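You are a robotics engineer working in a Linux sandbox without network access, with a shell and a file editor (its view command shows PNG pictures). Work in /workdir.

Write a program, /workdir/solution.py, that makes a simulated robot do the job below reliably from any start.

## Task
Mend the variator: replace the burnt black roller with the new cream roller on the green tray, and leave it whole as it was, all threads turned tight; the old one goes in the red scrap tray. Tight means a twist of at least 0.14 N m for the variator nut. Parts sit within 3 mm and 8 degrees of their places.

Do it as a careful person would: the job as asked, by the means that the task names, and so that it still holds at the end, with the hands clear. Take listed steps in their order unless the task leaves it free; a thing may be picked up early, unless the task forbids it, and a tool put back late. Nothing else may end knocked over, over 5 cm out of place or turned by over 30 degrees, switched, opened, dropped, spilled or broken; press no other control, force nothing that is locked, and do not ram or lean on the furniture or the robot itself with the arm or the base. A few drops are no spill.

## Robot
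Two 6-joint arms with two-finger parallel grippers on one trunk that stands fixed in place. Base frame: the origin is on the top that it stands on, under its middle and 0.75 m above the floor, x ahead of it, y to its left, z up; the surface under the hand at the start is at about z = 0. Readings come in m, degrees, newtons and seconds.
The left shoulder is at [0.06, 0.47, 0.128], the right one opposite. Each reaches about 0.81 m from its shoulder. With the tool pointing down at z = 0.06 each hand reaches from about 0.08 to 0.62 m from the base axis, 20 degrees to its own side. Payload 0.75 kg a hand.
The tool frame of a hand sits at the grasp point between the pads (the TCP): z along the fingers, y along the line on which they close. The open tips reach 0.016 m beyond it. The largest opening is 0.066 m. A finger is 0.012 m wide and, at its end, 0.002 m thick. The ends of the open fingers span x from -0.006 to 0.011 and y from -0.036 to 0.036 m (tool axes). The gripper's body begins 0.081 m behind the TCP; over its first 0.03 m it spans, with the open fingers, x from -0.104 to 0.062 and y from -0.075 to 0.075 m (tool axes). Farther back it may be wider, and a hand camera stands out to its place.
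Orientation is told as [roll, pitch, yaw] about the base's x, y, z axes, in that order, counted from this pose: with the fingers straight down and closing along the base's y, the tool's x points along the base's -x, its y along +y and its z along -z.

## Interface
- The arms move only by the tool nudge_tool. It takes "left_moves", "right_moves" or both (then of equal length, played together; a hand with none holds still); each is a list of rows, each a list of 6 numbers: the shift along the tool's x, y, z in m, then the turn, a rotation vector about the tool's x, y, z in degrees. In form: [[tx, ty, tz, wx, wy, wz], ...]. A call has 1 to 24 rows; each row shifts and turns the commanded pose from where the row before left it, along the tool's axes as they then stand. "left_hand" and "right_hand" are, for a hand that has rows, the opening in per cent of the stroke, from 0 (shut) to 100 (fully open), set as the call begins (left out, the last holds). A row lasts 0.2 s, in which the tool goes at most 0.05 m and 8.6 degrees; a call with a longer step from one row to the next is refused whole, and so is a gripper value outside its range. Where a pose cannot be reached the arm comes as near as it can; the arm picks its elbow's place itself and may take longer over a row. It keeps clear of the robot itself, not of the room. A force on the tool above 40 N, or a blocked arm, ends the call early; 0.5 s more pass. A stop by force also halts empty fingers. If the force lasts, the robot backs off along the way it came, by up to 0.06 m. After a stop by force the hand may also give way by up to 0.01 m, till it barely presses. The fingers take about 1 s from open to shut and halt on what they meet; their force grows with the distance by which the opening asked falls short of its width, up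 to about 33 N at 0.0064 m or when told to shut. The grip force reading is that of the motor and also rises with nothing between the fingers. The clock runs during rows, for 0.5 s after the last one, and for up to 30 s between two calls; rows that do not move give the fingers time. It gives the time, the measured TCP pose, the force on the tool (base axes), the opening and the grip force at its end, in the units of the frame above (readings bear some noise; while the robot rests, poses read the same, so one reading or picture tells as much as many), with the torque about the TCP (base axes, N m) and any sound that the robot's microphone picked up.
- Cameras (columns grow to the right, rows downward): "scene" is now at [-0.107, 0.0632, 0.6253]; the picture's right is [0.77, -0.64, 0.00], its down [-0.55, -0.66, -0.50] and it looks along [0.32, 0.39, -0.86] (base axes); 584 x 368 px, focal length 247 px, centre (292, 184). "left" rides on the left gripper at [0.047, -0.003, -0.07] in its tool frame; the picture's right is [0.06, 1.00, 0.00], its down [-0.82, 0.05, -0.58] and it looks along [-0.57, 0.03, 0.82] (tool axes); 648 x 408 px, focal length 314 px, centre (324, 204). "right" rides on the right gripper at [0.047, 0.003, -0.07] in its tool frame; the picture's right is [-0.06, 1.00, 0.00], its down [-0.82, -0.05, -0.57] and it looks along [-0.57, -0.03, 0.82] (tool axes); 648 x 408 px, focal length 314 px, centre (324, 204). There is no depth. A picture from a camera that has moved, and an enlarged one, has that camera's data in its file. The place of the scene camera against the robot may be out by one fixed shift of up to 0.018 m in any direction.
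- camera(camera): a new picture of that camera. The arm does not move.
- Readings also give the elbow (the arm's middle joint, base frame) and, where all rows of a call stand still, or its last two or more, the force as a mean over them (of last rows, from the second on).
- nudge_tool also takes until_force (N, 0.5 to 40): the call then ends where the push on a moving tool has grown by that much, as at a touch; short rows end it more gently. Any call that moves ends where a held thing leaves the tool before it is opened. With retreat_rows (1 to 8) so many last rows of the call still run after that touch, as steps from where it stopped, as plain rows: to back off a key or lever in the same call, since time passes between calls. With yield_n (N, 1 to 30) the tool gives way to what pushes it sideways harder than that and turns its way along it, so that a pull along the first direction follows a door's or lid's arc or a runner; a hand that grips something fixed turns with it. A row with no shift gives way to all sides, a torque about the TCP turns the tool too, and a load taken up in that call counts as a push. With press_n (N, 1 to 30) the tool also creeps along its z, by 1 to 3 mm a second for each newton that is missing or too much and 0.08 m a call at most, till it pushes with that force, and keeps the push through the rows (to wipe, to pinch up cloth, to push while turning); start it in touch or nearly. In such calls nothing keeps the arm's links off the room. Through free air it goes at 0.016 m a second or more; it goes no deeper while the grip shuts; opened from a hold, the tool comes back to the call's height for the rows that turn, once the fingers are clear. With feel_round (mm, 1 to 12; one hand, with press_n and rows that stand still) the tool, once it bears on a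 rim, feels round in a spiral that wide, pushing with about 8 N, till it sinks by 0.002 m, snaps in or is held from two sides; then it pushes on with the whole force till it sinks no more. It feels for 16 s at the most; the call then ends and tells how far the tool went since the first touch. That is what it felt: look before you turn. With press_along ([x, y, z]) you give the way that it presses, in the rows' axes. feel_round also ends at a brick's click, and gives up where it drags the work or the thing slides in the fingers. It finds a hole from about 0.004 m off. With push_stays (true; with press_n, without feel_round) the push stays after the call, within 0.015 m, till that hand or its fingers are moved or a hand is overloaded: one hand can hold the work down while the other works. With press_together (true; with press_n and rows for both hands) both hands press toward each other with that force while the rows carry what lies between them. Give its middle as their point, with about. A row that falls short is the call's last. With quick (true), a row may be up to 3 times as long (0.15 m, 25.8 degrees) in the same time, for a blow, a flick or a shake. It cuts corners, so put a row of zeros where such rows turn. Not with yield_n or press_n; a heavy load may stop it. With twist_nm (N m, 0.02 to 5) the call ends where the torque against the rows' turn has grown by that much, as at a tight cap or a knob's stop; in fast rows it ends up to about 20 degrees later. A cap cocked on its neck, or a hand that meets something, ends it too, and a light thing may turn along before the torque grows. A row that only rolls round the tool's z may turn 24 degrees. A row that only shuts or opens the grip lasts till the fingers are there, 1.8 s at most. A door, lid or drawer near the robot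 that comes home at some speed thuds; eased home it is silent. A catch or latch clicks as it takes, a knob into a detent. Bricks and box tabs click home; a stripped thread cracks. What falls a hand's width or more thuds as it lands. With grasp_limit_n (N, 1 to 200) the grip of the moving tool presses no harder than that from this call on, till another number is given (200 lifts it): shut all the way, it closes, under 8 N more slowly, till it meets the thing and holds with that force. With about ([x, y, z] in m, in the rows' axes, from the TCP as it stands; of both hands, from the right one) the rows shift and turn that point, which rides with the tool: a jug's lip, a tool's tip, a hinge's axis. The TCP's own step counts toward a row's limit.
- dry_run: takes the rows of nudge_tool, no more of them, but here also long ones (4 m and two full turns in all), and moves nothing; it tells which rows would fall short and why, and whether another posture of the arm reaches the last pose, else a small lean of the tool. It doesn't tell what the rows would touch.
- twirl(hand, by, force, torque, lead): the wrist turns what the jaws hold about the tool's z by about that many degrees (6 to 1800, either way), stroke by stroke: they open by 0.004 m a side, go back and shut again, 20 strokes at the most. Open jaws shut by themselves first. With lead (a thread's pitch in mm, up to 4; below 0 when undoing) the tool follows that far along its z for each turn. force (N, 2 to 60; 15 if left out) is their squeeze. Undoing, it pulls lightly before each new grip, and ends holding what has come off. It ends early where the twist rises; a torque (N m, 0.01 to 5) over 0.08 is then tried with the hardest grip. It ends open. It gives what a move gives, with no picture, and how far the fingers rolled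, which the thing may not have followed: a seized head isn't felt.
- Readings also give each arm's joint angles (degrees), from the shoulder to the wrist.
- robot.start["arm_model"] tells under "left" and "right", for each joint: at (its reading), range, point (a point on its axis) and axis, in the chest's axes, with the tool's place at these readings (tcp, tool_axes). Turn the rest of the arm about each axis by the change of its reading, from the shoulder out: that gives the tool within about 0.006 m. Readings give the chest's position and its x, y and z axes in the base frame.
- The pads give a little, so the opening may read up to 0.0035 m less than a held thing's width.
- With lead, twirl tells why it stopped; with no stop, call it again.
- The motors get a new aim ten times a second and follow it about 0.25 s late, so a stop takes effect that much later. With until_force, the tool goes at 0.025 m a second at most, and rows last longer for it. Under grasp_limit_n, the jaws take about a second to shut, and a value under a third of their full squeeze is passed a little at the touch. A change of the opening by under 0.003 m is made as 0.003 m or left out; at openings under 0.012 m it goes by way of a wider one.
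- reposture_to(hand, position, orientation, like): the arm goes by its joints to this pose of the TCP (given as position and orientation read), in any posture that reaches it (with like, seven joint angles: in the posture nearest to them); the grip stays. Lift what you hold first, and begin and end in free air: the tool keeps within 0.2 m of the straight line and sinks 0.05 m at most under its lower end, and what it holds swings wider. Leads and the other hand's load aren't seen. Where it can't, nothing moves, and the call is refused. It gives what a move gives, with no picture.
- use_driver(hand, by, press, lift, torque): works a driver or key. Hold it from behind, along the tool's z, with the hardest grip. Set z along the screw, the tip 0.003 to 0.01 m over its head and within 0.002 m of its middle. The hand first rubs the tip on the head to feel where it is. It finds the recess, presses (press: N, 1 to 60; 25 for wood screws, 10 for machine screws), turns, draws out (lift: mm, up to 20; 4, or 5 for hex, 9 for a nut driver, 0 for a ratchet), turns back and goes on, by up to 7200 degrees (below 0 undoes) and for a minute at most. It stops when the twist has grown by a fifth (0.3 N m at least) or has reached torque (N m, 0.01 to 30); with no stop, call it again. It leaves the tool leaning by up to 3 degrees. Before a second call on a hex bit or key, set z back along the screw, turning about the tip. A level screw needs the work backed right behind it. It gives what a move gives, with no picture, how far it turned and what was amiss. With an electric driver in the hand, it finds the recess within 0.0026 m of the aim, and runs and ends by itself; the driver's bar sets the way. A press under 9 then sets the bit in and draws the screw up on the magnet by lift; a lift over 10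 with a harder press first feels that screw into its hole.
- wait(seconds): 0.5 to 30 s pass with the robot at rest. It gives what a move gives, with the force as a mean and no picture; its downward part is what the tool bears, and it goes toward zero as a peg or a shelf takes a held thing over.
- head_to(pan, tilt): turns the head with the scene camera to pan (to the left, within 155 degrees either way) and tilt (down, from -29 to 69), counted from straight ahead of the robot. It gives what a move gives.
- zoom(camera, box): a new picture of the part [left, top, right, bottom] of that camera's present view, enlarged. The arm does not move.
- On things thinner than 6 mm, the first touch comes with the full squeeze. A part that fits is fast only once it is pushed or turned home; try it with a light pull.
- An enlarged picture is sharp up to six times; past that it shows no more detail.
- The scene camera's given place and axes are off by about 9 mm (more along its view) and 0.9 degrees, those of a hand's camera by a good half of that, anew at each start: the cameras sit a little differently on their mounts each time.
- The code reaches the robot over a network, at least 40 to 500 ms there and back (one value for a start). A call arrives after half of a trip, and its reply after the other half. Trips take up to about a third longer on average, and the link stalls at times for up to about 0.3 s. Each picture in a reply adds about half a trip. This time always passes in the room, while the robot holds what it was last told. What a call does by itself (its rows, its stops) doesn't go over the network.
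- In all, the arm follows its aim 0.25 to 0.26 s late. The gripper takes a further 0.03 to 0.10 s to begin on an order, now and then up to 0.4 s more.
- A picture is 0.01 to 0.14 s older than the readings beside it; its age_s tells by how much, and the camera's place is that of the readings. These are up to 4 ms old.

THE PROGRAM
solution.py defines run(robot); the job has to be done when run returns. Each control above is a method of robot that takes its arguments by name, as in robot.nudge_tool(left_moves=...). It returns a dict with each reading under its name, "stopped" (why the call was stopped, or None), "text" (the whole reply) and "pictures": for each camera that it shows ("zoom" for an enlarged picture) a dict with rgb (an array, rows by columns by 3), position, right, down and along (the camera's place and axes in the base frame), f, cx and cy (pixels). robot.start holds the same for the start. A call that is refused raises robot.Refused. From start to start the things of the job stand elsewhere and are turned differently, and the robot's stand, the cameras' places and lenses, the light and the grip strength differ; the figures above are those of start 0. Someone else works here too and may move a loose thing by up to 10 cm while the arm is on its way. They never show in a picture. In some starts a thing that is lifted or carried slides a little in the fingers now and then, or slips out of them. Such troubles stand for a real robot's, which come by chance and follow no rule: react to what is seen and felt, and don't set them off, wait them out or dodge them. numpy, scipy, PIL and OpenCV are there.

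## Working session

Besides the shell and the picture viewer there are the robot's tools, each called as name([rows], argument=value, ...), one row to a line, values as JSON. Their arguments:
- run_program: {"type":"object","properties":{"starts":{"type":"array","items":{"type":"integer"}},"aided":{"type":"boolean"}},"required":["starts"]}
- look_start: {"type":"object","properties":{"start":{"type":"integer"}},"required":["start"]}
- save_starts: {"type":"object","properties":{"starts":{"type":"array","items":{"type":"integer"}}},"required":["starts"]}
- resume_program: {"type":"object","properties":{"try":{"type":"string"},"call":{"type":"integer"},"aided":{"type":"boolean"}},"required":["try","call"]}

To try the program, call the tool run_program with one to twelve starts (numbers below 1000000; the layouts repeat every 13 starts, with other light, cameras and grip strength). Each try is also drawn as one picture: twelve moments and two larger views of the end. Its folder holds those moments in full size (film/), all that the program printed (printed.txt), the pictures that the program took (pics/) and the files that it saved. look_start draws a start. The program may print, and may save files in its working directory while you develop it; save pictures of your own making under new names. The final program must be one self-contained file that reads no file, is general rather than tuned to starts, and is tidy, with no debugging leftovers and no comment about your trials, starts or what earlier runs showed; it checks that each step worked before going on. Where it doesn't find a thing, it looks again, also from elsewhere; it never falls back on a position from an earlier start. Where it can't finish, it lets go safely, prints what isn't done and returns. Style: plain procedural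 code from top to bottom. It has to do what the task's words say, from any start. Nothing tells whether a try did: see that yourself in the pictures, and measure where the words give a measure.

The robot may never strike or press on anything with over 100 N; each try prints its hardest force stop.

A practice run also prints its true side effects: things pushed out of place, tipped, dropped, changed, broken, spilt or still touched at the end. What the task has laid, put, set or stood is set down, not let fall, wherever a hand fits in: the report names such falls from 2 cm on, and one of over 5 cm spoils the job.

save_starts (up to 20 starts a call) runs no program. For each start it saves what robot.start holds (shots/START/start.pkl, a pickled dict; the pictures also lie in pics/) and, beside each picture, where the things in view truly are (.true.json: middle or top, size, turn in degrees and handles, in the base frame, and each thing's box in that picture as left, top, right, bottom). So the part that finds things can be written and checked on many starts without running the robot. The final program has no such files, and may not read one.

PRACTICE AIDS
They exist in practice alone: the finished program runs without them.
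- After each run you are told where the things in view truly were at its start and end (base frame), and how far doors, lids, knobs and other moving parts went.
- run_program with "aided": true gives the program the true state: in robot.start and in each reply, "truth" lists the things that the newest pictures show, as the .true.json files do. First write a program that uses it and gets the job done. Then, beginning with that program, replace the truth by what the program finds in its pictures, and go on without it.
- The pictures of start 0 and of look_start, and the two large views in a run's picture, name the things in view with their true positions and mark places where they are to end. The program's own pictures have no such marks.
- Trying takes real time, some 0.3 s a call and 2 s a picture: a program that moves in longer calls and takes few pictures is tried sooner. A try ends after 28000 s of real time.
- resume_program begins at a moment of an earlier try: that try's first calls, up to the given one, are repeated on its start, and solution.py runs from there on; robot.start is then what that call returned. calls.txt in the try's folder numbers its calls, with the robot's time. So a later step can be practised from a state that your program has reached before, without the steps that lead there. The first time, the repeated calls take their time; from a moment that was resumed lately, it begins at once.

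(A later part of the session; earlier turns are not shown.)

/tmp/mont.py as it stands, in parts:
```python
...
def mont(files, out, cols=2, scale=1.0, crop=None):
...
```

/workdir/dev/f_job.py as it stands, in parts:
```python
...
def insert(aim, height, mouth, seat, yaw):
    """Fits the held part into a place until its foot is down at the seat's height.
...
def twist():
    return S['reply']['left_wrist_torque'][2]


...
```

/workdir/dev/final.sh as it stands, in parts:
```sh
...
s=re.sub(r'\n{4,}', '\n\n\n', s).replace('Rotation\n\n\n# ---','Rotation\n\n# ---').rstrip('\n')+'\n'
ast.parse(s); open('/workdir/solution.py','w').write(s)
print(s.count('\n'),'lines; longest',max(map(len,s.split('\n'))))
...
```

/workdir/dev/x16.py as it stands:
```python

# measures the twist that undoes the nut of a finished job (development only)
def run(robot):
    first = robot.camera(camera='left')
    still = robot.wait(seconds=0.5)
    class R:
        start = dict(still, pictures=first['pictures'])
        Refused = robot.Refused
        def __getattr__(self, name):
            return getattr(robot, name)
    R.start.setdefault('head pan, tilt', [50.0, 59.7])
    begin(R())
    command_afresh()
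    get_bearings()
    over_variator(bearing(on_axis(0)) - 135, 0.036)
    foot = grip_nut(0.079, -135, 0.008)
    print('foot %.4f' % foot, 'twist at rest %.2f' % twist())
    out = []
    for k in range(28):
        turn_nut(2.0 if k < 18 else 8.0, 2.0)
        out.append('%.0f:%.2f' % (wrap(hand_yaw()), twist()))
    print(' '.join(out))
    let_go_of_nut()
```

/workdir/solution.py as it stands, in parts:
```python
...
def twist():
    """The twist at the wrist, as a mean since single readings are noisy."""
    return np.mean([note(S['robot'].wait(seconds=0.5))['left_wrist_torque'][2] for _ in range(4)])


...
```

run_program(starts=[160,161,162,163,164,165,166,167,168,169,170,171], aided=false)

```text
start 160: the program ran to its end; ended at 636 s after 460 calls; force stops 0; side effects: none; picture: runs/071_start160/film.png
truly, at the start (base frame, m): variator pulley on its stand middle [0.253, 0.335, 0.045], turned -36.0 degrees; cream roller middle [0.213, 0.112, 0.014], turned 148.0 degrees; ramp plate middle [0.253, 0.335, 0.057], turned -36.0 degrees; variator nut middle [0.253, 0.335, 0.08], turned -36.0 degrees; scrap top [0.352, 0.177, 0.004], turned -77.0 degrees; clutch pressure plate middle [0.49, -0.328, 0.017], turned -80.0 degrees; green wire middle [0.461, 0.581, 0.078]; cardboard scrap middle [0.53, -0.541, 0.001], turned -90.0 degrees; blue flat screwdriver middle [0.545, -0.361, 0.009], turned 93.0 degrees; worn brake shoe middle [0.475, -0.31, 0.013], turned 38.0 degrees; emery stick middle [0.394, -0.27, 0.003], turned 8.0 degrees; gear lever middle [0.629, -0.365, 0.026], turned -88.0 degrees; primary gear middle [0.666, -0.446, 0.059], turned -12.0 degrees; starter motor middle [0.661, -0.363, 0.036], turned -117.0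 degrees; clutch plate middle [0.618, -0.29, 0.039], turned -72.0 degrees; float bowl middle [0.425, -0.187, 0.018], turned -120.0 degrees
truly, at the end (base frame, m): variator pulley on its stand middle [0.253, 0.335, 0.045], turned -36.0 degrees; cream roller middle [0.282, 0.314, 0.04], turned -36.0 degrees; cream roller middle [0.285, 0.35, 0.04], turned 24.0 degrees; ramp plate middle [0.253, 0.335, 0.057], turned -36.0 degrees; variator nut middle [0.253, 0.335, 0.08], turned -141.0 degrees; burnt black roller middle [0.343, 0.176, 0.014], turned 0.0 degrees; scrap top [0.352, 0.177, 0.004], turned -77.0 degrees; green wire middle [0.461, 0.581, 0.078]; clutch pressure plate middle [0.49, -0.328, 0.017], turned -80.0 degrees; cardboard scrap middle [0.53, -0.541, 0.001], turned -90.0 degrees; blue flat screwdriver middle [0.545, -0.361, 0.009], turned 93.0 degrees; worn brake shoe middle [0.475, -0.31, 0.013], turned 38.0 degrees; emery stick middle [0.394, -0.27, 0.003], turned 8.0 degrees; gear lever middle [0.629, -0.365, 0.026], turned -88.0 degrees; primary gear middle [0.666, -0.446, 0.059], turned -12.0 degrees; starter motor middle [0.661, -0.363, 0.036], turned -117.0 degrees
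truly, parts that move: fuel tap lever turns from 0 (shut) to 90 (open) degrees: 0 at the start, 0 to 0 on the way, 0 at the end; choke lever turns from 0 (shut) to 45 (open) degrees: -0 at the start, -0 to -0 on the way, -0 at the end
The nut holds against a twist of 0.24 N m at the wrist.
The variator is mended and the burnt roller lies in the scrap tray.

start 161: the program ran to its end; ended at 587 s after 472 calls; force stops 0; side effects: none; picture: runs/071_start161/film.png
truly, at the start (base frame, m): variator pulley on its stand middle [0.224, 0.309, 0.045], turned -53.0 degrees; cream roller middle [0.223, 0.099, 0.014], turned -163.0 degrees; ramp plate middle [0.224, 0.309, 0.057], turned -53.0 degrees; variator nut middle [0.224, 0.309, 0.08], turned -53.0 degrees; scrap top [0.334, 0.145, 0.004], turned -89.0 degrees; clutch pressure plate middle [0.49, -0.328, 0.017], turned -80.0 degrees; cardboard scrap middle [0.53, -0.541, 0.001], turned -90.0 degrees; blue flat screwdriver middle [0.545, -0.361, 0.009], turned 93.0 degrees; worn brake shoe middle [0.475, -0.31, 0.013], turned 38.0 degrees; emery stick middle [0.394, -0.27, 0.003], turned 8.0 degrees; gear lever middle [0.629, -0.365, 0.026], turned -88.0 degrees; primary gear middle [0.666, -0.446, 0.059], turned -12.0 degrees; starter motor middle [0.661, -0.363, 0.036], turned -117.0 degrees; clutch plate middle [0.618, -0.29, 0.039], turned -72.0 degrees; float bowl middle [0.425, -0.187, 0.018], turned -120.0 degrees; finned cylinder middle [0.688, -0.445, 0.022], turned 105.0 degrees
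truly, at the end (base frame, m): variator pulley on its stand middle [0.224, 0.309, 0.045], turned -53.0 degrees; cream roller middle [0.259, 0.313, 0.04], turned 7.0 degrees; cream roller middle [0.238, 0.342, 0.04], turned 67.0 degrees; ramp plate middle [0.224, 0.309, 0.057], turned -54.0 degrees; variator nut middle [0.224, 0.309, 0.08], turned -158.0 degrees; burnt black roller middle [0.329, 0.144, 0.014], turned 0.0 degrees; scrap top [0.334, 0.145, 0.004], turned -89.0 degrees; clutch pressure plate middle [0.49, -0.328, 0.017], turned -80.0 degrees; cardboard scrap middle [0.53, -0.541, 0.001], turned -90.0 degrees; blue flat screwdriver middle [0.545, -0.361, 0.009], turned 93.0 degrees; worn brake shoe middle [0.475, -0.31, 0.013], turned 38.0 degrees; emery stick middle [0.394, -0.27, 0.003], turned 8.0 degrees; gear lever middle [0.629, -0.365, 0.026], turned -88.0 degrees; primary gear middle [0.666, -0.446, 0.059], turned -12.0 degrees; starter motor middle [0.661, -0.363, 0.036], turned -117.0 degrees; clutch plate middle [0.618, -0.29, 0.039], turned -72.0 degrees
truly, parts that move: choke lever turns from 0 (shut) to 45 (open) degrees: -0 at the start, -0 to -0 on the way, -0 at the end; fuel tap lever turns from 0 (shut) to 90 (open) degrees: 0 at the start, 0 to 0 on the way, 0 at the end
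The nut holds against a twist of 0.34 N m at the wrist.
The variator is mended and the burnt roller lies in the scrap tray.

start 162: the program ran to its end; ended at 698 s after 474 calls; force stops 0; side effects: none; picture: runs/071_start162/film.png
truly, at the start (base frame, m): variator pulley on its stand middle [0.265, 0.294, 0.045], turned -80.0 degrees; cream roller middle [0.244, 0.13, 0.014], turned -178.0 degrees; ramp plate middle [0.265, 0.294, 0.057], turned -80.0 degrees; variator nut middle [0.265, 0.294, 0.08], turned -80.0 degrees; scrap top [0.358, 0.145, 0.004], turned -78.0 degrees; clutch pressure plate middle [0.49, -0.328, 0.017], turned -80.0 degrees; cardboard scrap middle [0.53, -0.541, 0.001], turned -90.0 degrees; blue flat screwdriver middle [0.545, -0.361, 0.009], turned 93.0 degrees; worn brake shoe middle [0.475, -0.31, 0.013], turned 38.0 degrees; emery stick middle [0.394, -0.27, 0.003], turned 8.0 degrees; gear lever middle [0.629, -0.365, 0.026], turned -88.0 degrees; primary gear middle [0.666, -0.446, 0.059], turned -12.0 degrees; starter motor middle [0.661, -0.363, 0.036], turned -117.0 degrees; clutch plate middle [0.618, -0.29, 0.039], turned -72.0 degrees; float bowl middle [0.425, -0.187, 0.018], turned -120.0 degrees; finned cylinder middle [0.688, -0.445, 0.022], turned 105.0 degrees
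truly, at the end (base frame, m): variator pulley on its stand middle [0.265, 0.294, 0.045], turned -80.0 degrees; cream roller middle [0.298, 0.282, 0.04], turned -21.0 degrees; cream roller middle [0.292, 0.317, 0.04], turned 39.0 degrees; ramp plate middle [0.265, 0.295, 0.057], turned -80.0 degrees; variator nut middle [0.265, 0.294, 0.08], turned 149.0 degrees; burnt black roller middle [0.351, 0.144, 0.014], turned -2.0 degrees; scrap top [0.358, 0.145, 0.004], turned -78.0 degrees; clutch pressure plate middle [0.49, -0.328, 0.017], turned -80.0 degrees; cardboard scrap middle [0.53, -0.541, 0.001], turned -90.0 degrees; blue flat screwdriver middle [0.545, -0.361, 0.009], turned 93.0 degrees; worn brake shoe middle [0.475, -0.31, 0.013], turned 38.0 degrees; emery stick middle [0.394, -0.27, 0.003], turned 8.0 degrees; gear lever middle [0.629, -0.365, 0.026], turned -88.0 degrees; primary gear middle [0.666, -0.446, 0.059], turned -12.0 degrees; starter motor middle [0.661, -0.363, 0.036], turned -117.0 degrees; clutch plate middle [0.618, -0.29, 0.039], turned -72.0 degrees
truly, parts that move: choke lever turns from 0 (shut) to 45 (open) degrees: -0 at the start, -0 to -0 on the way, -0 at the end; idle screw turns from 0 (shut) to 1440 (open) degrees: -0 at the start, -0 to -0 on the way, -0 at the end; fuel tap lever turns from 0 (shut) to 90 (open) degrees: 0 at the start, 0 to 0 on the way, 0 at the end
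The nut holds against a twist of 0.24 N m at the wrist.
The variator is mended and the burnt roller lies in the scrap tray.

start 163: the program ran to its end; ended at 616 s after 504 calls; force stops 0; side effects: none; picture: runs/071_start163/film.png
truly, at the start (base frame, m): variator pulley on its stand middle [0.3, 0.346, 0.045], turned -86.0 degrees; cream roller middle [0.225, 0.081, 0.014], turned -166.0 degrees; ramp plate middle [0.3, 0.346, 0.057], turned -86.0 degrees; spacer collar middle [0.3, 0.346, 0.069], turned -86.0 degrees; variator nut middle [0.3, 0.346, 0.08], turned -86.0 degrees; scrap top [0.363, 0.151, 0.004], turned -88.0 degrees; clutch pressure plate middle [0.49, -0.328, 0.017], turned -80.0 degrees; cardboard scrap middle [0.53, -0.541, 0.001], turned -90.0 degrees; blue flat screwdriver middle [0.545, -0.361, 0.009], turned 93.0 degrees; worn brake shoe middle [0.475, -0.31, 0.013], turned 38.0 degrees; emery stick middle [0.394, -0.27, 0.003], turned 8.0 degrees; green wire middle [0.461, 0.581, 0.078]; gear lever middle [0.629, -0.365, 0.026], turned -88.0 degrees; primary gear middle [0.666, -0.446, 0.059], turned -12.0 degrees; starter motor middle [0.661, -0.363, 0.036], turned -117.0 degrees; clutch plate middle [0.618, -0.29, 0.039], turned -72.0 degrees
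truly, at the end (base frame, m): variator pulley on its stand middle [0.3, 0.346, 0.045], turned -86.0 degrees; cream roller middle [0.303, 0.311, 0.04], turned -86.0 degrees; cream roller middle [0.332, 0.331, 0.04], turned -26.0 degrees; ramp plate middle [0.3, 0.346, 0.057], turned -85.0 degrees; variator nut middle [0.3, 0.346, 0.08], turned 171.0 degrees; burnt black roller middle [0.36, 0.15, 0.014], turned 1.0 degrees; scrap top [0.363, 0.151, 0.004], turned -88.0 degrees; clutch pressure plate middle [0.49, -0.328, 0.017], turned -80.0 degrees; cardboard scrap middle [0.53, -0.541, 0.001], turned -90.0 degrees; blue flat screwdriver middle [0.545, -0.361, 0.009], turned 93.0 degrees; worn brake shoe middle [0.475, -0.31, 0.013], turned 38.0 degrees; green wire middle [0.461, 0.581, 0.078]; emery stick middle [0.394, -0.27, 0.003], turned 8.0 degrees; gear lever middle [0.629, -0.365, 0.026], turned -88.0 degrees; primary gear middle [0.666, -0.446, 0.059], turned -12.0 degrees; starter motor middle [0.661, -0.363, 0.036], turned -117.0 degrees
truly, parts that move: choke lever turns from 0 (shut) to 45 (open) degrees: -0 at the start, -0 to -0 on the way, -0 at the end; fuel tap lever turns from 0 (shut) to 90 (open) degrees: 0 at the start, 0 to 0 on the way, 0 at the end
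Could not put on the ramp plate yet: the plate is not made out between the fingers
Could not put on the ramp plate yet: the plate slipped out of the fingers
The nut holds against a twist of 0.23 N m at the wrist.
The variator is mended and the burnt roller lies in the scrap tray.

start 164: the program ran to its end; ended at 624 s after 475 calls; force stops 0; side effects: none; picture: runs/071_start164/film.png
truly, at the start (base frame, m): variator pulley on its stand middle [0.138, 0.31, 0.045], turned -72.0 degrees; cream roller middle [0.19, 0.104, 0.014], turned 167.0 degrees; ramp plate middle [0.138, 0.31, 0.057], turned -72.0 degrees; variator nut middle [0.138, 0.31, 0.08], turned -72.0 degrees; scrap top [0.334, 0.153, 0.004], turned -82.0 degrees; clutch pressure plate middle [0.49, -0.328, 0.017], turned -80.0 degrees; cardboard scrap middle [0.53, -0.541, 0.001], turned -90.0 degrees; blue flat screwdriver middle [0.545, -0.361, 0.009], turned 93.0 degrees; worn brake shoe middle [0.475, -0.31, 0.013], turned 38.0 degrees; emery stick middle [0.394, -0.27, 0.003], turned 8.0 degrees; gear lever middle [0.629, -0.365, 0.026], turned -88.0 degrees; primary gear middle [0.666, -0.446, 0.059], turned -12.0 degrees; starter motor middle [0.661, -0.363, 0.036], turned -117.0 degrees; clutch plate middle [0.618, -0.29, 0.039], turned -72.0 degrees; float bowl middle [0.425, -0.187, 0.018], turned -120.0 degrees; finned cylinder middle [0.688, -0.445, 0.022], turned 105.0 degrees
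truly, at the end (base frame, m): variator pulley on its stand middle [0.138, 0.311, 0.045], turned -72.0 degrees; ramp plate middle [0.137, 0.311, 0.057], turned -74.0 degrees; variator nut middle [0.138, 0.311, 0.08], turned -118.0 degrees; burnt black roller middle [0.331, 0.155, 0.014], turned -2.0 degrees; scrap top [0.334, 0.152, 0.004], turned -82.0 degrees; clutch pressure plate middle [0.49, -0.328, 0.017], turned -80.0 degrees; cardboard scrap middle [0.53, -0.541, 0.001], turned -90.0 degrees; blue flat screwdriver middle [0.545, -0.361, 0.009], turned 93.0 degrees; worn brake shoe middle [0.475, -0.31, 0.013], turned 38.0 degrees; emery stick middle [0.394, -0.27, 0.003], turned 8.0 degrees; gear lever middle [0.629, -0.365, 0.026], turned -88.0 degrees; primary gear middle [0.666, -0.446, 0.059], turned -12.0 degrees; starter motor middle [0.661, -0.363, 0.036], turned -117.0 degrees; clutch plate middle [0.618, -0.29, 0.039], turned -72.0 degrees; float bowl middle [0.425, -0.187, 0.018], turned -120.0 degrees; finned cylinder middle [0.688, -0.445, 0.022], turned 105.0 degrees
truly, parts that move: choke lever turns from 0 (shut) to 45 (open) degrees: -0 at the start, -0 to -0 on the way, -0 at the end; fuel tap lever turns from 0 (shut) to 90 (open) degrees: 0 at the start, 0 to 0 on the way, 0 at the end
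The nut holds against a twist of 0.23 N m at the wrist.
The variator is mended and the burnt roller lies in the scrap tray.

start 165: the program ran to its end; ended at 642 s after 468 calls; force stops 0; side effects: none; picture: runs/071_start165/film.png
truly, at the start (base frame, m): variator pulley on its stand middle [0.283, 0.322, 0.045], turned -55.0 degrees; cream roller middle [0.231, 0.112, 0.014], turned -166.0 degrees; ramp plate middle [0.283, 0.322, 0.057], turned -55.0 degrees; variator nut middle [0.283, 0.322, 0.08], turned -55.0 degrees; scrap top [0.354, 0.161, 0.004], turned -90.0 degrees; clutch pressure plate middle [0.49, -0.328, 0.017], turned -80.0 degrees; cardboard scrap middle [0.53, -0.541, 0.001], turned -90.0 degrees; blue flat screwdriver middle [0.545, -0.361, 0.009], turned 93.0 degrees; green wire middle [0.461, 0.581, 0.078]; worn brake shoe middle [0.475, -0.31, 0.013], turned 38.0 degrees; emery stick middle [0.394, -0.27, 0.003], turned 8.0 degrees; gear lever middle [0.629, -0.365, 0.026], turned -88.0 degrees; primary gear middle [0.666, -0.446, 0.059], turned -12.0 degrees; starter motor middle [0.661, -0.363, 0.036], turned -117.0 degrees; clutch plate middle [0.618, -0.29, 0.039], turned -72.0 degrees; float bowl middle [0.425, -0.187, 0.018], turned -120.0 degrees
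truly, at the end (base frame, m): variator pulley on its stand middle [0.283, 0.322, 0.045], turned -55.0 degrees; cream roller middle [0.304, 0.293, 0.04], turned -55.0 degrees; cream roller middle [0.319, 0.326, 0.04], turned 5.0 degrees; ramp plate middle [0.283, 0.323, 0.057], turned -55.0 degrees; variator nut middle [0.283, 0.322, 0.08], turned 164.0 degrees; burnt black roller middle [0.346, 0.161, 0.014], turned 5.0 degrees; scrap top [0.354, 0.161, 0.004], turned -90.0 degrees; clutch pressure plate middle [0.49, -0.328, 0.017], turned -80.0 degrees; cardboard scrap middle [0.53, -0.541, 0.001], turned -90.0 degrees; blue flat screwdriver middle [0.545, -0.361, 0.009], turned 93.0 degrees; green wire middle [0.461, 0.581, 0.078]; worn brake shoe middle [0.475, -0.31, 0.013], turned 38.0 degrees; emery stick middle [0.394, -0.27, 0.003], turned 8.0 degrees; gear lever middle [0.629, -0.365, 0.026], turned -88.0 degrees; primary gear middle [0.666, -0.446, 0.059], turned -12.0 degrees; starter motor middle [0.661, -0.363, 0.036], turned -117.0 degrees
truly, parts that move: choke lever turns from 0 (shut) to 45 (open) degrees: -0 at the start, -0 to -0 on the way, -0 at the end; fuel tap lever turns from 0 (shut) to 90 (open) degrees: 0 at the start, 0 to 0 on the way, 0 at the end
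The nut holds against a twist of 0.25 N m at the wrist.
The variator is mended and the burnt roller lies in the scrap tray.

start 166: the program ran to its end; ended at 652 s after 520 calls; force stops 0; side effects: none; picture: runs/071_start166/film.png
truly, at the start (base frame, m): variator pulley on its stand middle [0.18, 0.317, 0.045], turned -77.0 degrees; cream roller middle [0.208, 0.111, 0.014], turned -165.0 degrees; ramp plate middle [0.18, 0.317, 0.057], turned -77.0 degrees; variator nut middle [0.18, 0.317, 0.08], turned -77.0 degrees; scrap top [0.325, 0.141, 0.004], turned 177.0 degrees; clutch pressure plate middle [0.49, -0.328, 0.017], turned -80.0 degrees; cardboard scrap middle [0.53, -0.541, 0.001], turned -90.0 degrees; blue flat screwdriver middle [0.545, -0.361, 0.009], turned 93.0 degrees; worn brake shoe middle [0.475, -0.31, 0.013], turned 38.0 degrees; emery stick middle [0.394, -0.27, 0.003], turned 8.0 degrees; gear lever middle [0.629, -0.365, 0.026], turned -88.0 degrees; primary gear middle [0.666, -0.446, 0.059], turned -12.0 degrees; starter motor middle [0.661, -0.363, 0.036], turned -117.0 degrees; clutch plate middle [0.618, -0.29, 0.039], turned -72.0 degrees; float bowl middle [0.425, -0.187, 0.018], turned -120.0 degrees; finned cylinder middle [0.688, -0.445, 0.022], turned 105.0 degrees
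truly, at the end (base frame, m): variator pulley on its stand middle [0.18, 0.317, 0.045], turned -77.0 degrees; ramp plate middle [0.181, 0.317, 0.057], turned -77.0 degrees; spacer collar middle [0.181, 0.317, 0.069], turned -77.0 degrees; variator nut middle [0.18, 0.317, 0.08], turned 142.0 degrees; burnt black roller middle [0.318, 0.139, 0.014], turned 0.0 degrees; scrap top [0.325, 0.141, 0.004], turned 177.0 degrees; clutch pressure plate middle [0.49, -0.328, 0.017], turned -80.0 degrees; cardboard scrap middle [0.53, -0.541, 0.001], turned -90.0 degrees; blue flat screwdriver middle [0.545, -0.361, 0.009], turned 93.0 degrees; worn brake shoe middle [0.475, -0.31, 0.013], turned 38.0 degrees; emery stick middle [0.394, -0.27, 0.003], turned 8.0 degrees; gear lever middle [0.629, -0.365, 0.026], turned -88.0 degrees; primary gear middle [0.666, -0.446, 0.059], turned -12.0 degrees; starter motor middle [0.661, -0.363, 0.036], turned -117.0 degrees; clutch plate middle [0.618, -0.29, 0.039], turned -72.0 degrees; float bowl middle [0.425, -0.187, 0.018], turned -120.0 degrees
truly, parts that move: choke lever turns from 0 (shut) to 45 (open) degrees: -0 at the start, -0 to -0 on the way, -0 at the end; fuel tap lever turns from 0 (shut) to 90 (open) degrees: 0 at the start, 0 to 0 on the way, 0 at the end
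Could not put on the ramp plate yet: the plate slipped out of the fingers
The nut holds against a twist of 0.24 N m at the wrist.
The variator is mended and the burnt roller lies in the scrap tray.

start 167: the program ran to its end; ended at 604 s after 476 calls; force stops 0; side effects: none; picture: runs/071_start167/film.png
truly, at the start (base frame, m): variator pulley on its stand middle [0.202, 0.303, 0.045], turned -103.0 degrees; cream roller middle [0.23, 0.087, 0.014], turned -168.0 degrees; ramp plate middle [0.202, 0.303, 0.057], turned -103.0 degrees; variator nut middle [0.202, 0.303, 0.08], turned -103.0 degrees; scrap top [0.353, 0.156, 0.004], turned -97.0 degrees; clutch pressure plate middle [0.49, -0.328, 0.017], turned -80.0 degrees; cardboard scrap middle [0.53, -0.541, 0.001], turned -90.0 degrees; blue flat screwdriver middle [0.545, -0.361, 0.009], turned 93.0 degrees; worn brake shoe middle [0.475, -0.31, 0.013], turned 38.0 degrees; emery stick middle [0.394, -0.27, 0.003], turned 8.0 degrees; gear lever middle [0.629, -0.365, 0.026], turned -88.0 degrees; primary gear middle [0.666, -0.446, 0.059], turned -12.0 degrees; starter motor middle [0.661, -0.363, 0.036], turned -117.0 degrees; clutch plate middle [0.618, -0.29, 0.039], turned -72.0 degrees; float bowl middle [0.425, -0.187, 0.018], turned -120.0 degrees; finned cylinder middle [0.688, -0.445, 0.022], turned 105.0 degrees
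truly, at the end (base frame, m): variator pulley on its stand middle [0.202, 0.303, 0.045], turned -103.0 degrees; ramp plate middle [0.202, 0.304, 0.057], turned -107.0 degrees; variator nut middle [0.202, 0.303, 0.08], turned 134.0 degrees; burnt black roller middle [0.351, 0.152, 0.014], turned -5.0 degrees; scrap top [0.353, 0.156, 0.004], turned -97.0 degrees; clutch pressure plate middle [0.49, -0.328, 0.017], turned -80.0 degrees; cardboard scrap middle [0.53, -0.541, 0.001], turned -90.0 degrees; blue flat screwdriver middle [0.545, -0.361, 0.009], turned 93.0 degrees; worn brake shoe middle [0.475, -0.31, 0.013], turned 38.0 degrees; emery stick middle [0.394, -0.27, 0.003], turned 8.0 degrees; gear lever middle [0.629, -0.365, 0.026], turned -88.0 degrees; primary gear middle [0.666, -0.446, 0.059], turned -12.0 degrees; starter motor middle [0.661, -0.363, 0.036], turned -117.0 degrees; clutch plate middle [0.618, -0.29, 0.039], turned -72.0 degrees; float bowl middle [0.425, -0.187, 0.018], turned -120.0 degrees; finned cylinder middle [0.688, -0.445, 0.022], turned 105.0 degrees
truly, parts that move: fuel tap lever turns from 0 (shut) to 90 (open) degrees: 0 at the start, 0 to 0 on the way, 0 at the end
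The nut holds against a twist of 0.26 N m at the wrist.
The variator is mended and the burnt roller lies in the scrap tray.

start 168: the program ran to its end; ended at 737 s after 537 calls; force stops 0; side effects: none; picture: runs/071_start168/film.png
truly, at the start (base frame, m): variator pulley on its stand middle [0.208, 0.314, 0.045], turned -40.0 degrees; cream roller middle [0.219, 0.117, 0.014], turned -151.0 degrees; ramp plate middle [0.208, 0.314, 0.057], turned -40.0 degrees; variator nut middle [0.208, 0.314, 0.08], turned -40.0 degrees; scrap top [0.357, 0.148, 0.004], turned -80.0 degrees; clutch pressure plate middle [0.49, -0.328, 0.017], turned -80.0 degrees; cardboard scrap middle [0.53, -0.541, 0.001], turned -90.0 degrees; blue flat screwdriver middle [0.545, -0.361, 0.009], turned 93.0 degrees; worn brake shoe middle [0.475, -0.31, 0.013], turned 38.0 degrees; emery stick middle [0.394, -0.27, 0.003], turned 8.0 degrees; gear lever middle [0.629, -0.365, 0.026], turned -88.0 degrees; primary gear middle [0.666, -0.446, 0.059], turned -12.0 degrees; starter motor middle [0.661, -0.363, 0.036], turned -117.0 degrees; clutch plate middle [0.618, -0.29, 0.039], turned -72.0 degrees; float bowl middle [0.425, -0.187, 0.018], turned -120.0 degrees; finned cylinder middle [0.688, -0.445, 0.022], turned 105.0 degrees
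truly, at the end (base frame, m): variator pulley on its stand middle [0.208, 0.314, 0.045], turned -40.0 degrees; ramp plate middle [0.207, 0.314, 0.057], turned -41.0 degrees; variator nut middle [0.208, 0.314, 0.08], turned -157.0 degrees; burnt black roller middle [0.346, 0.146, 0.014], turned -2.0 degrees; scrap top [0.357, 0.148, 0.004], turned -80.0 degrees; clutch pressure plate middle [0.49, -0.328, 0.017], turned -80.0 degrees; cardboard scrap middle [0.53, -0.541, 0.001], turned -90.0 degrees; blue flat screwdriver middle [0.545, -0.361, 0.009], turned 93.0 degrees; worn brake shoe middle [0.475, -0.31, 0.013], turned 38.0 degrees; emery stick middle [0.394, -0.27, 0.003], turned 8.0 degrees; gear lever middle [0.629, -0.365, 0.026], turned -88.0 degrees; primary gear middle [0.666, -0.446, 0.059], turned -12.0 degrees; starter motor middle [0.661, -0.363, 0.036], turned -117.0 degrees; clutch plate middle [0.618, -0.29, 0.039], turned -72.0 degrees; float bowl middle [0.425, -0.187, 0.018], turned -120.0 degrees; finned cylinder middle [0.688, -0.445, 0.022], turned 105.0 degrees
truly, parts that move: choke lever turns from 0 (shut) to 45 (open) degrees: -0 at the start, -0 to -0 on the way, -0 at the end; idle screw turns from 0 (shut) to 1440 (open) degrees: -0 at the start, -0 to -0 on the way, -0 at the end; air screw turns from 0 (shut) to 1440 (open) degrees: -0 at the start, -0 to -0 on the way, -0 at the end; fuel tap lever turns from 0 (shut) to 90 (open) degrees: 0 at the start, 0 to 0 on the way, 0 at the end
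Could not put on the collar yet: the collar is not where it was
The nut holds against a twist of 0.24 N m at the wrist.
The variator is mended and the burnt roller lies in the scrap tray.

start 169: the program ran to its end; ended at 632 s after 480 calls; force stops 0; side effects: none; picture: runs/071_start169/film.png
truly, at the start (base frame, m): variator pulley on its stand middle [0.315, 0.287, 0.045], turned -69.0 degrees; cream roller middle [0.209, 0.096, 0.014], turned -172.0 degrees; ramp plate middle [0.315, 0.287, 0.057], turned -69.0 degrees; spacer collar middle [0.315, 0.287, 0.069], turned -69.0 degrees; variator nut middle [0.315, 0.287, 0.08], turned -69.0 degrees; scrap top [0.326, 0.139, 0.004], turned -93.0 degrees; clutch pressure plate middle [0.49, -0.328, 0.017], turned -80.0 degrees; cardboard scrap middle [0.53, -0.541, 0.001], turned -90.0 degrees; blue flat screwdriver middle [0.545, -0.361, 0.009], turned 93.0 degrees; worn brake shoe middle [0.475, -0.31, 0.013], turned 38.0 degrees; emery stick middle [0.394, -0.27, 0.003], turned 8.0 degrees; gear lever middle [0.629, -0.365, 0.026], turned -88.0 degrees; primary gear middle [0.666, -0.446, 0.059], turned -12.0 degrees; starter motor middle [0.661, -0.363, 0.036], turned -117.0 degrees; clutch plate middle [0.618, -0.29, 0.039], turned -72.0 degrees; float bowl middle [0.425, -0.187, 0.018], turned -120.0 degrees
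truly, at the end (base frame, m): variator pulley on its stand middle [0.315, 0.287, 0.045], turned -69.0 degrees; cream roller middle [0.327, 0.254, 0.04], turned -69.0 degrees; cream roller middle [0.35, 0.281, 0.04], turned -9.0 degrees; cream roller middle [0.292, 0.26, 0.04], turned 46.0 degrees; ramp plate middle [0.315, 0.287, 0.057], turned -69.0 degrees; spacer collar middle [0.315, 0.287, 0.069], turned -69.0 degrees; variator nut middle [0.315, 0.287, 0.08], turned 153.0 degrees; burnt black roller middle [0.324, 0.137, 0.014], turned 1.0 degrees; scrap top [0.326, 0.139, 0.004], turned -93.0 degrees; clutch pressure plate middle [0.49, -0.328, 0.017], turned -80.0 degrees; cardboard scrap middle [0.53, -0.541, 0.001], turned -90.0 degrees; blue flat screwdriver middle [0.545, -0.361, 0.009], turned 93.0 degrees; worn brake shoe middle [0.475, -0.31, 0.013], turned 38.0 degrees; emery stick middle [0.394, -0.27, 0.003], turned 8.0 degrees; gear lever middle [0.629, -0.365, 0.026], turned -88.0 degrees; primary gear middle [0.666, -0.446, 0.059], turned -12.0 degrees
truly, parts that move: choke lever turns from 0 (shut) to 45 (open) degrees: -0 at the start, -0 to -0 on the way, -0 at the end; fuel tap lever turns from 0 (shut) to 90 (open) degrees: 0 at the start, 0 to 0 on the way, 0 at the end
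The nut holds against a twist of 0.30 N m at the wrist.
The variator is mended and the burnt roller lies in the scrap tray.

start 170: the program ran to its end; ended at 615 s after 477 calls; force stops 0; side effects: none; picture: runs/071_start170/film.png
truly, at the start (base frame, m): variator pulley on its stand middle [0.305, 0.31, 0.045], turned -86.0 degrees; cream roller middle [0.207, 0.102, 0.014], turned 156.0 degrees; ramp plate middle [0.305, 0.31, 0.057], turned -86.0 degrees; variator nut middle [0.305, 0.31, 0.08], turned -86.0 degrees; scrap top [0.359, 0.154, 0.004], turned -173.0 degrees; clutch pressure plate middle [0.49, -0.328, 0.017], turned -80.0 degrees; cardboard scrap middle [0.53, -0.541, 0.001], turned -90.0 degrees; blue flat screwdriver middle [0.545, -0.361, 0.009], turned 93.0 degrees; worn brake shoe middle [0.475, -0.31, 0.013], turned 38.0 degrees; emery stick middle [0.394, -0.27, 0.003], turned 8.0 degrees; gear lever middle [0.629, -0.365, 0.026], turned -88.0 degrees; primary gear middle [0.666, -0.446, 0.059], turned -12.0 degrees; starter motor middle [0.661, -0.363, 0.036], turned -117.0 degrees; clutch plate middle [0.618, -0.29, 0.039], turned -72.0 degrees; float bowl middle [0.425, -0.187, 0.018], turned -120.0 degrees; finned cylinder middle [0.688, -0.445, 0.022], turned 105.0 degrees
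truly, at the end (base frame, m): variator pulley on its stand middle [0.305, 0.31, 0.045], turned -86.0 degrees; cream roller middle [0.334, 0.33, 0.04], turned 34.0 degrees; ramp plate middle [0.305, 0.311, 0.057], turned -86.0 degrees; spacer collar middle [0.304, 0.311, 0.069], turned -86.0 degrees; variator nut middle [0.305, 0.31, 0.08], turned 157.0 degrees; burnt black roller middle [0.352, 0.149, 0.014], turned -2.0 degrees; scrap top [0.359, 0.154, 0.004], turned -173.0 degrees; clutch pressure plate middle [0.49, -0.328, 0.017], turned -80.0 degrees; cardboard scrap middle [0.53, -0.541, 0.001], turned -90.0 degrees; blue flat screwdriver middle [0.545, -0.361, 0.009], turned 93.0 degrees; worn brake shoe middle [0.475, -0.31, 0.013], turned 38.0 degrees; emery stick middle [0.394, -0.27, 0.003], turned 8.0 degrees; gear lever middle [0.629, -0.365, 0.026], turned -88.0 degrees; primary gear middle [0.666, -0.446, 0.059], turned -12.0 degrees; starter motor middle [0.661, -0.363, 0.036], turned -117.0 degrees; clutch plate middle [0.618, -0.29, 0.039], turned -72.0 degrees
truly, parts that move: choke lever turns from 0 (shut) to 45 (open) degrees: -0 at the start, -0 to -0 on the way, -0 at the end; fuel tap lever turns from 0 (shut) to 90 (open) degrees: 0 at the start, 0 to 0 on the way, 0 at the end
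The nut holds against a twist of 0.26 N m at the wrist.
The variator is mended and the burnt roller lies in the scrap tray.

start 171: the program ran to its end; ended at 683 s after 468 calls; force stops 0; side effects: none; picture: runs/071_start171/film.png
truly, at the start (base frame, m): variator pulley on its stand middle [0.29, 0.28, 0.045], turned -89.0 degrees; cream roller middle [0.208, 0.126, 0.014], turned -155.0 degrees; ramp plate middle [0.29, 0.28, 0.057], turned -89.0 degrees; variator nut middle [0.29, 0.28, 0.08], turned -89.0 degrees; scrap top [0.351, 0.14, 0.004], turned 97.0 degrees; clutch pressure plate middle [0.49, -0.328, 0.017], turned -80.0 degrees; cardboard scrap middle [0.53, -0.541, 0.001], turned -90.0 degrees; blue flat screwdriver middle [0.545, -0.361, 0.009], turned 93.0 degrees; worn brake shoe middle [0.475, -0.31, 0.013], turned 38.0 degrees; emery stick middle [0.394, -0.27, 0.003], turned 8.0 degrees; gear lever middle [0.629, -0.365, 0.026], turned -88.0 degrees; primary gear middle [0.666, -0.446, 0.059], turned -12.0 degrees; starter motor middle [0.661, -0.363, 0.036], turned -117.0 degrees; clutch plate middle [0.618, -0.29, 0.039], turned -72.0 degrees; float bowl middle [0.425, -0.187, 0.018], turned -120.0 degrees; finned cylinder middle [0.688, -0.445, 0.022], turned 105.0 degrees
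truly, at the end (base frame, m): variator pulley on its stand middle [0.29, 0.28, 0.045], turned -89.0 degrees; cream roller middle [0.32, 0.298, 0.04], turned 31.0 degrees; ramp plate middle [0.29, 0.279, 0.057], turned -92.0 degrees; spacer collar middle [0.29, 0.28, 0.069], turned -92.0 degrees; variator nut middle [0.29, 0.28, 0.08], turned 155.0 degrees; burnt black roller middle [0.345, 0.139, 0.014], turned 1.0 degrees; scrap top [0.351, 0.14, 0.004], turned 97.0 degrees; clutch pressure plate middle [0.49, -0.328, 0.017], turned -80.0 degrees; cardboard scrap middle [0.53, -0.541, 0.001], turned -90.0 degrees; blue flat screwdriver middle [0.545, -0.361, 0.009], turned 93.0 degrees; worn brake shoe middle [0.475, -0.31, 0.013], turned 38.0 degrees; emery stick middle [0.394, -0.27, 0.003], turned 8.0 degrees; gear lever middle [0.629, -0.365, 0.026], turned -88.0 degrees; primary gear middle [0.666, -0.446, 0.059], turned -12.0 degrees; starter motor middle [0.661, -0.363, 0.036], turned -117.0 degrees; clutch plate middle [0.618, -0.29, 0.039], turned -72.0 degrees
truly, parts that move: fuel tap lever turns from 0 (shut) to 90 (open) degrees: 0 at the start, 0 to 0 on the way, 0 at the end; choke lever turns from 0 (shut) to 45 (open) degrees: -0 at the start, -0 to -0 on the way, -0 at the end
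The nut holds against a twist of 0.24 N m at the wrist.
The variator is mended and the burnt roller lies in the scrap tray.
```

```bash
cd /workdir && ls runs/071_start163/pics | grep -v json | tr '\n' ' '; echo; ls runs/071_start163/film; cat dev/mont.py; ls -t dev/t2*.py | head -3; cat dev/t25.py
```

```text
000_left.png 000_right.png 000_scene.png 003_scene.png 006_left.png 009_left.png 011_zoom.png 013_zoom.png 018_zoom.png 019_zoom.png 033_zoom.png 046_zoom.png 058_zoom.png 071_zoom.png 083_zoom.png 097_zoom.png 110_zoom.png 121_zoom.png 136_zoom.png 142_zoom.png 145_zoom.png 154_zoom.png 167_zoom.png 173_zoom.png 176_zoom.png 183_zoom.png 196_zoom.png 202_left.png 206_zoom.png 207_left.png 210_zoom.png 212_zoom.png 219_zoom.png 223_left.png 234_zoom.png 240_left.png 241_zoom.png 244_zoom.png 246_zoom.png 254_zoom.png 256_zoom.png 258_zoom.png 259_zoom.png 278_zoom.png 279_zoom.png 284_zoom.png 289_zoom.png 291_zoom.png 298_zoom.png 299_zoom.png 307_left.png 308_zoom.png 309_zoom.png 310_zoom.png 311_zoom.png 312_zoom.png 313_zoom.png 314_zoom.png 315_zoom.png 316_zoom.png 317_zoom.png 318_zoom.png 320_zoom.png 321_zoom.png 322_zoom.png 323_zoom.png 324_zoom.png 325_zoom.png 326_zoom.png 329_zoom.png 334_zoom.png 338_zoom.png 341_zoom.png 348_zoom.png 351_zoom.png 365_zoom.png 370_zoom.png 372_zoom.png 380_zoom.png 383_zoom.png 384_zoom.png 400_zoom.png 405_zoom.png 407_zoom.png 414_zoom.png 418_zoom.png 419_zoom.png 437_zoom.png 449_zoom.png 462_zoom.png 475_zoom.png 486_zoom.png 499_zoom.png 517_zoom.png 543_zoom.png 548_left.png 549_zoom.png 
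00_0s.png
01_18s.png
02_53s.png
03_78s.png
04_103s.png
05_150s.png
06_187s.png
07_267s.png
08_331s.png
09_413s.png
10_572s.png
11_616s.png
import sys, numpy as np
from PIL import Image, ImageDraw
def mont(files, out, cols=2, scale=1.0, crop=None):
    ims=[Image.open(f).convert('RGB') for f in files]
    if crop: ims=[i.crop(crop) for i in ims]
    ims=[i.resize((int(i.width*scale),int(i.height*scale)),Image.LANCZOS) for i in ims]
    w=max(i.width for i in ims); h=max(i.height for i in ims)
    rows=(len(ims)+cols-1)//cols
    M=Image.new('RGB',(w*cols,h*rows))
    for k,(i,f) in enumerate(zip(ims,files)):
        ImageDraw.Draw(i).text((3,3),'/'.join(f.replace('/pics','').split('/')[-2:]),fill=(255,255,0))
        M.paste(i,(k%cols*w,k//cols*h))
    M.save(out)
if __name__=='__main__':
    mont(sys.argv[4:],sys.argv[1],int(sys.argv[2]),float(sys.argv[3]))
dev/t25.py
dev/t24.py
dev/t23.py
# upright nut / collar pictures: how well do the leaning shapes match them?
exec(open('/workdir/dev/ld.py').read()); exec(open('/workdir/dev/f_job.py').read())
import glob
for run in sys.argv[1:]:
    K=kept(run); F=pickle.load(open(f'/workdir/runs/{run}/fits.pkl','rb'))
    call,st=list(pickle.load(open(f'/workdir/runs/{run}/marks.pkl','rb')).values())[-1]
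    done=set()
    for f in F:
        if f['name'] in ('nut','collar') and f['way']==f['name'] and f['q']>0.55 and f['guess'][2,3]<0.01 and sum(d==f['name'] for d,_ in done)<2:
            done.add((f['name'],f['pic']))
            S.clear(); S.update(st); pic=use(K[f['pic']]); name=f['name']; W=camera_of(pic)@f['M']; out=[]
            for way in SHAPES:
                if way.startswith(name) and ('askew' in way or 'aslant' in way):
                    S['lies'][name]=way; best=(0,0)
                    for yaw in range(0,360,45):
                        M,q=fit(pic,name,standing(*W[:3,3],yaw),0.005,0.008,15,3.0); V=camera_of(pic)@M
                        best=max(best,(round(q-0.04*max(lean_of(V)-max(3,shape_of(name).get('lean',0)),0),2),round(lean_of(V))))
                    out.append((way,best))
            print(run,f['pic'],name,'%.2f'%f['q'],out,flush=True)
```

View /workdir/runs/071_start163/film.png

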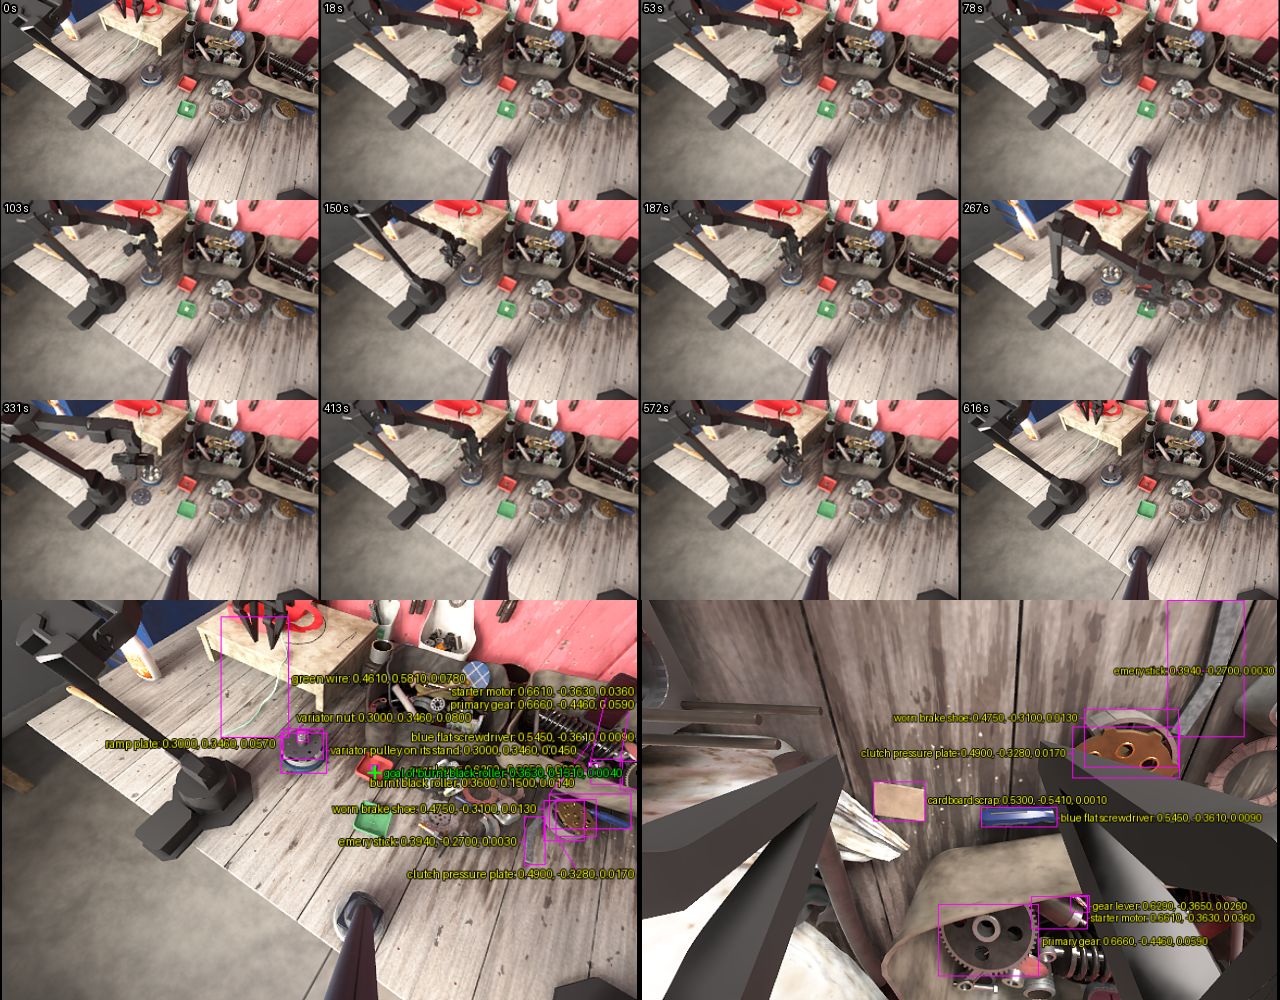

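```bash
cd /workdir && cat > /tmp/m.py <<'EOF'
import glob, sys
sys.path.insert(0,'/workdir/dev')
from mont import mont
A=[];B=[];C=[]
for s in range(160,172):
    P=sorted(p for p in glob.glob(f'runs/071_start{s}/pics/*.png') if 'left' in p or 'zoom' in p)
    L=[i for i,p in enumerate(P) if p.endswith('left.png')]
    A.append(P[L[6]+10]); B.append(P[L[-1]-1]); C.append(P[-1])
mont(A,'/tmp/A.png',4,0.55); mont(B+C,'/tmp/B.png',6,0.36)
P=sorted(glob.glob('runs/071_start163/pics/*.png'))
mont([p for p in P if int(p.split('/')[-1][:3]) in (289,291,298,299,307,338)],'/tmp/C.png',3,0.6)
EOF
python /tmp/m.py; rm -rf dev/__pycache__; ls runs/071_start166/pics | grep -v json | sed -n 44,62p | tr '\n' ' '
```

```text
275_zoom.png 276_zoom.png 283_zoom.png 287_zoom.png 289_zoom.png 296_zoom.png 304_left.png 305_zoom.png 306_zoom.png 307_zoom.png 308_zoom.png 309_zoom.png 310_zoom.png 311_zoom.png 313_zoom.png 314_zoom.png 315_zoom.png 316_zoom.png 317_zoom.png 
```

View /tmp/A.png

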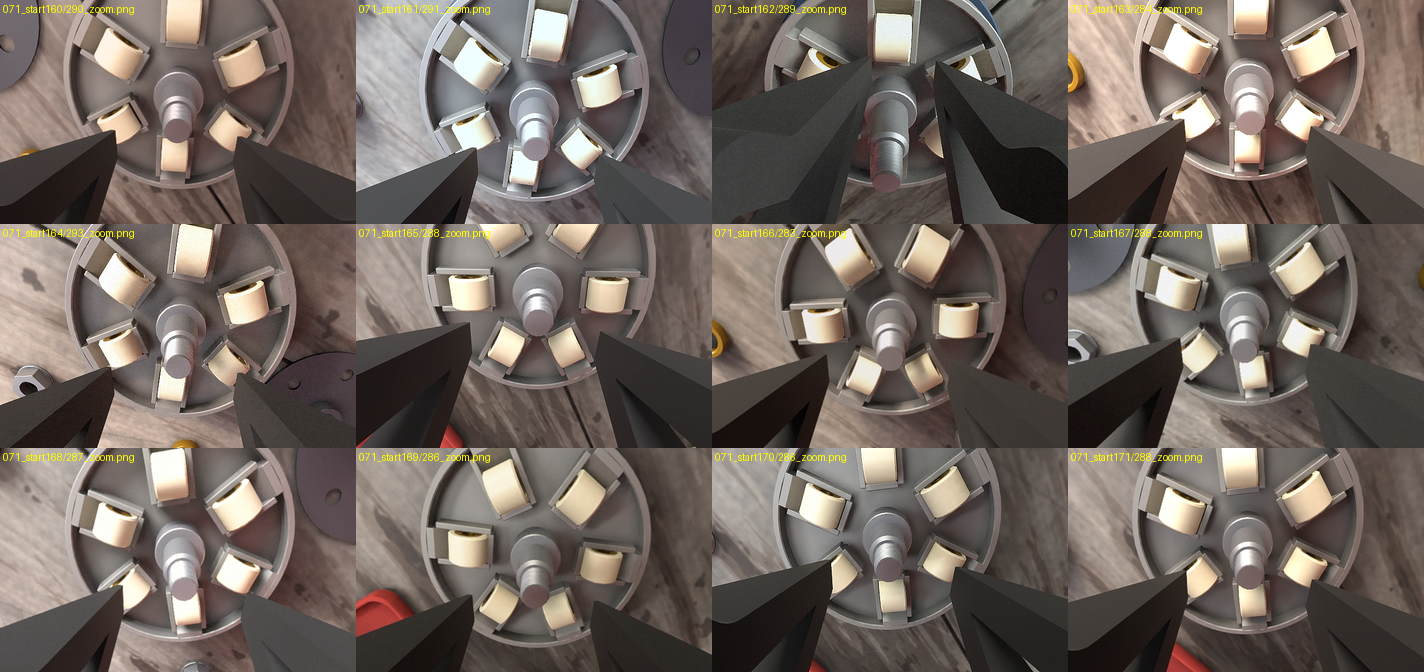

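View /tmp/B.png

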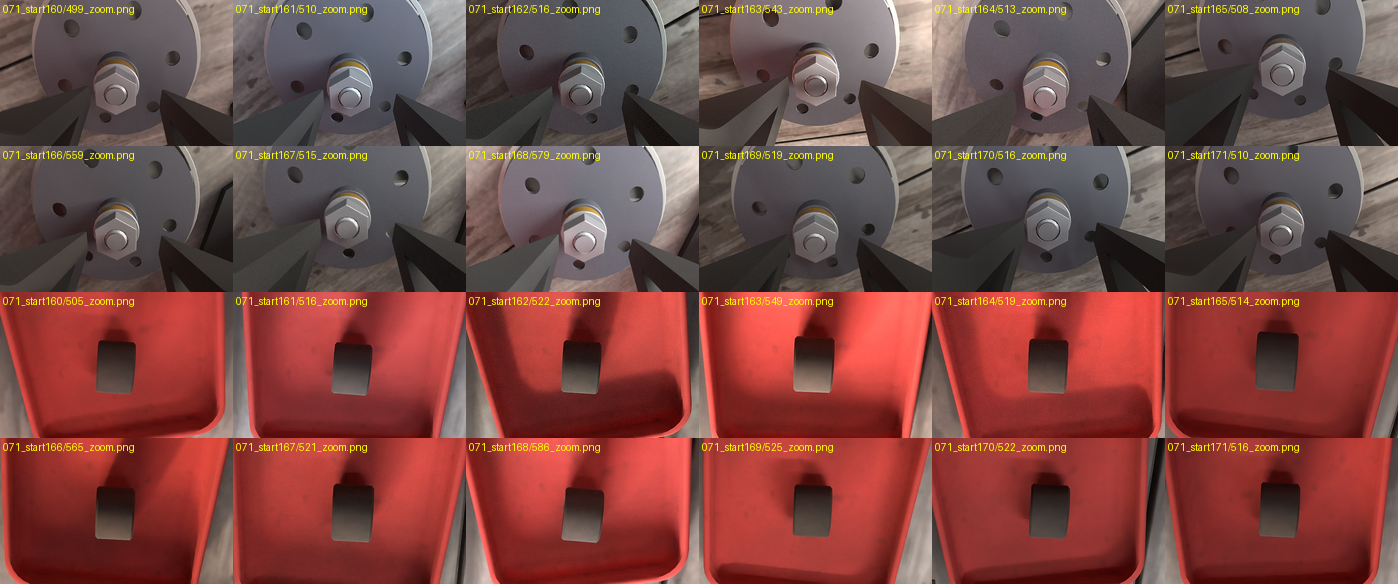

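View /tmp/C.png

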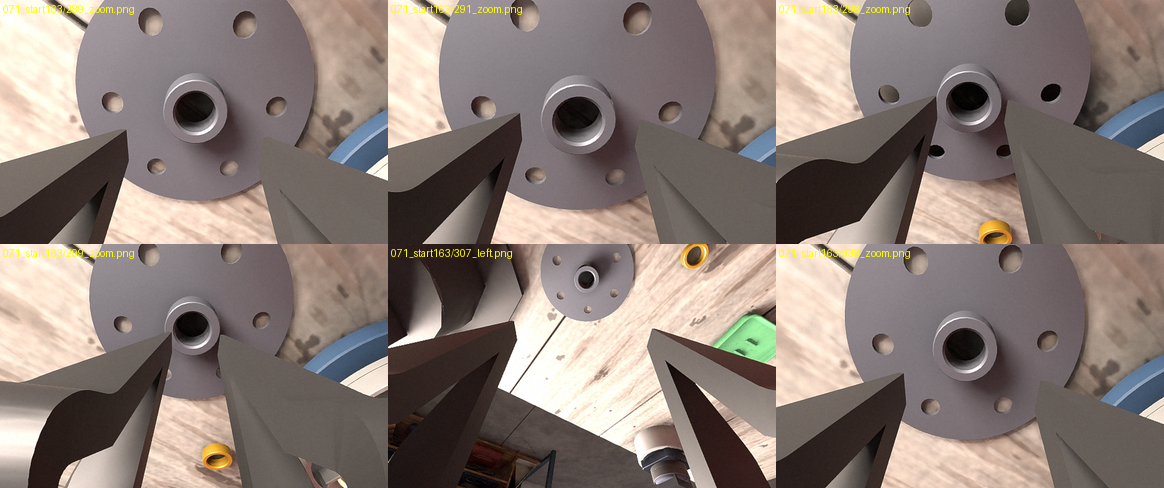

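```bash
cd /workdir && python - <<'EOF'
import glob, sys
sys.dont_write_bytecode=True
sys.path.insert(0,'/workdir/dev')
from mont import mont
P=sorted(p for p in glob.glob('runs/071_start162/pics/*.png') if 289<int(p.split('/')[-1][:3])<300)
mont(P[:3],'/tmp/D.png',3,0.55)
s=open('/workdir/dev/old/final71.py').read()
h=open('/workdir/dev/x16.py').read().replace("twist()","S['reply']['left_wrist_torque'][2]")
open('/workdir/solution.py','w').write(s[:s.index('def run(robot):')]+h)
EOF
tail -n 1 runs/071_start164/calls.txt; tail -n 1 runs/071_start163/calls.txt
```

```text
475 623.6 s nudge_tool
504 615.5 s nudge_tool
```

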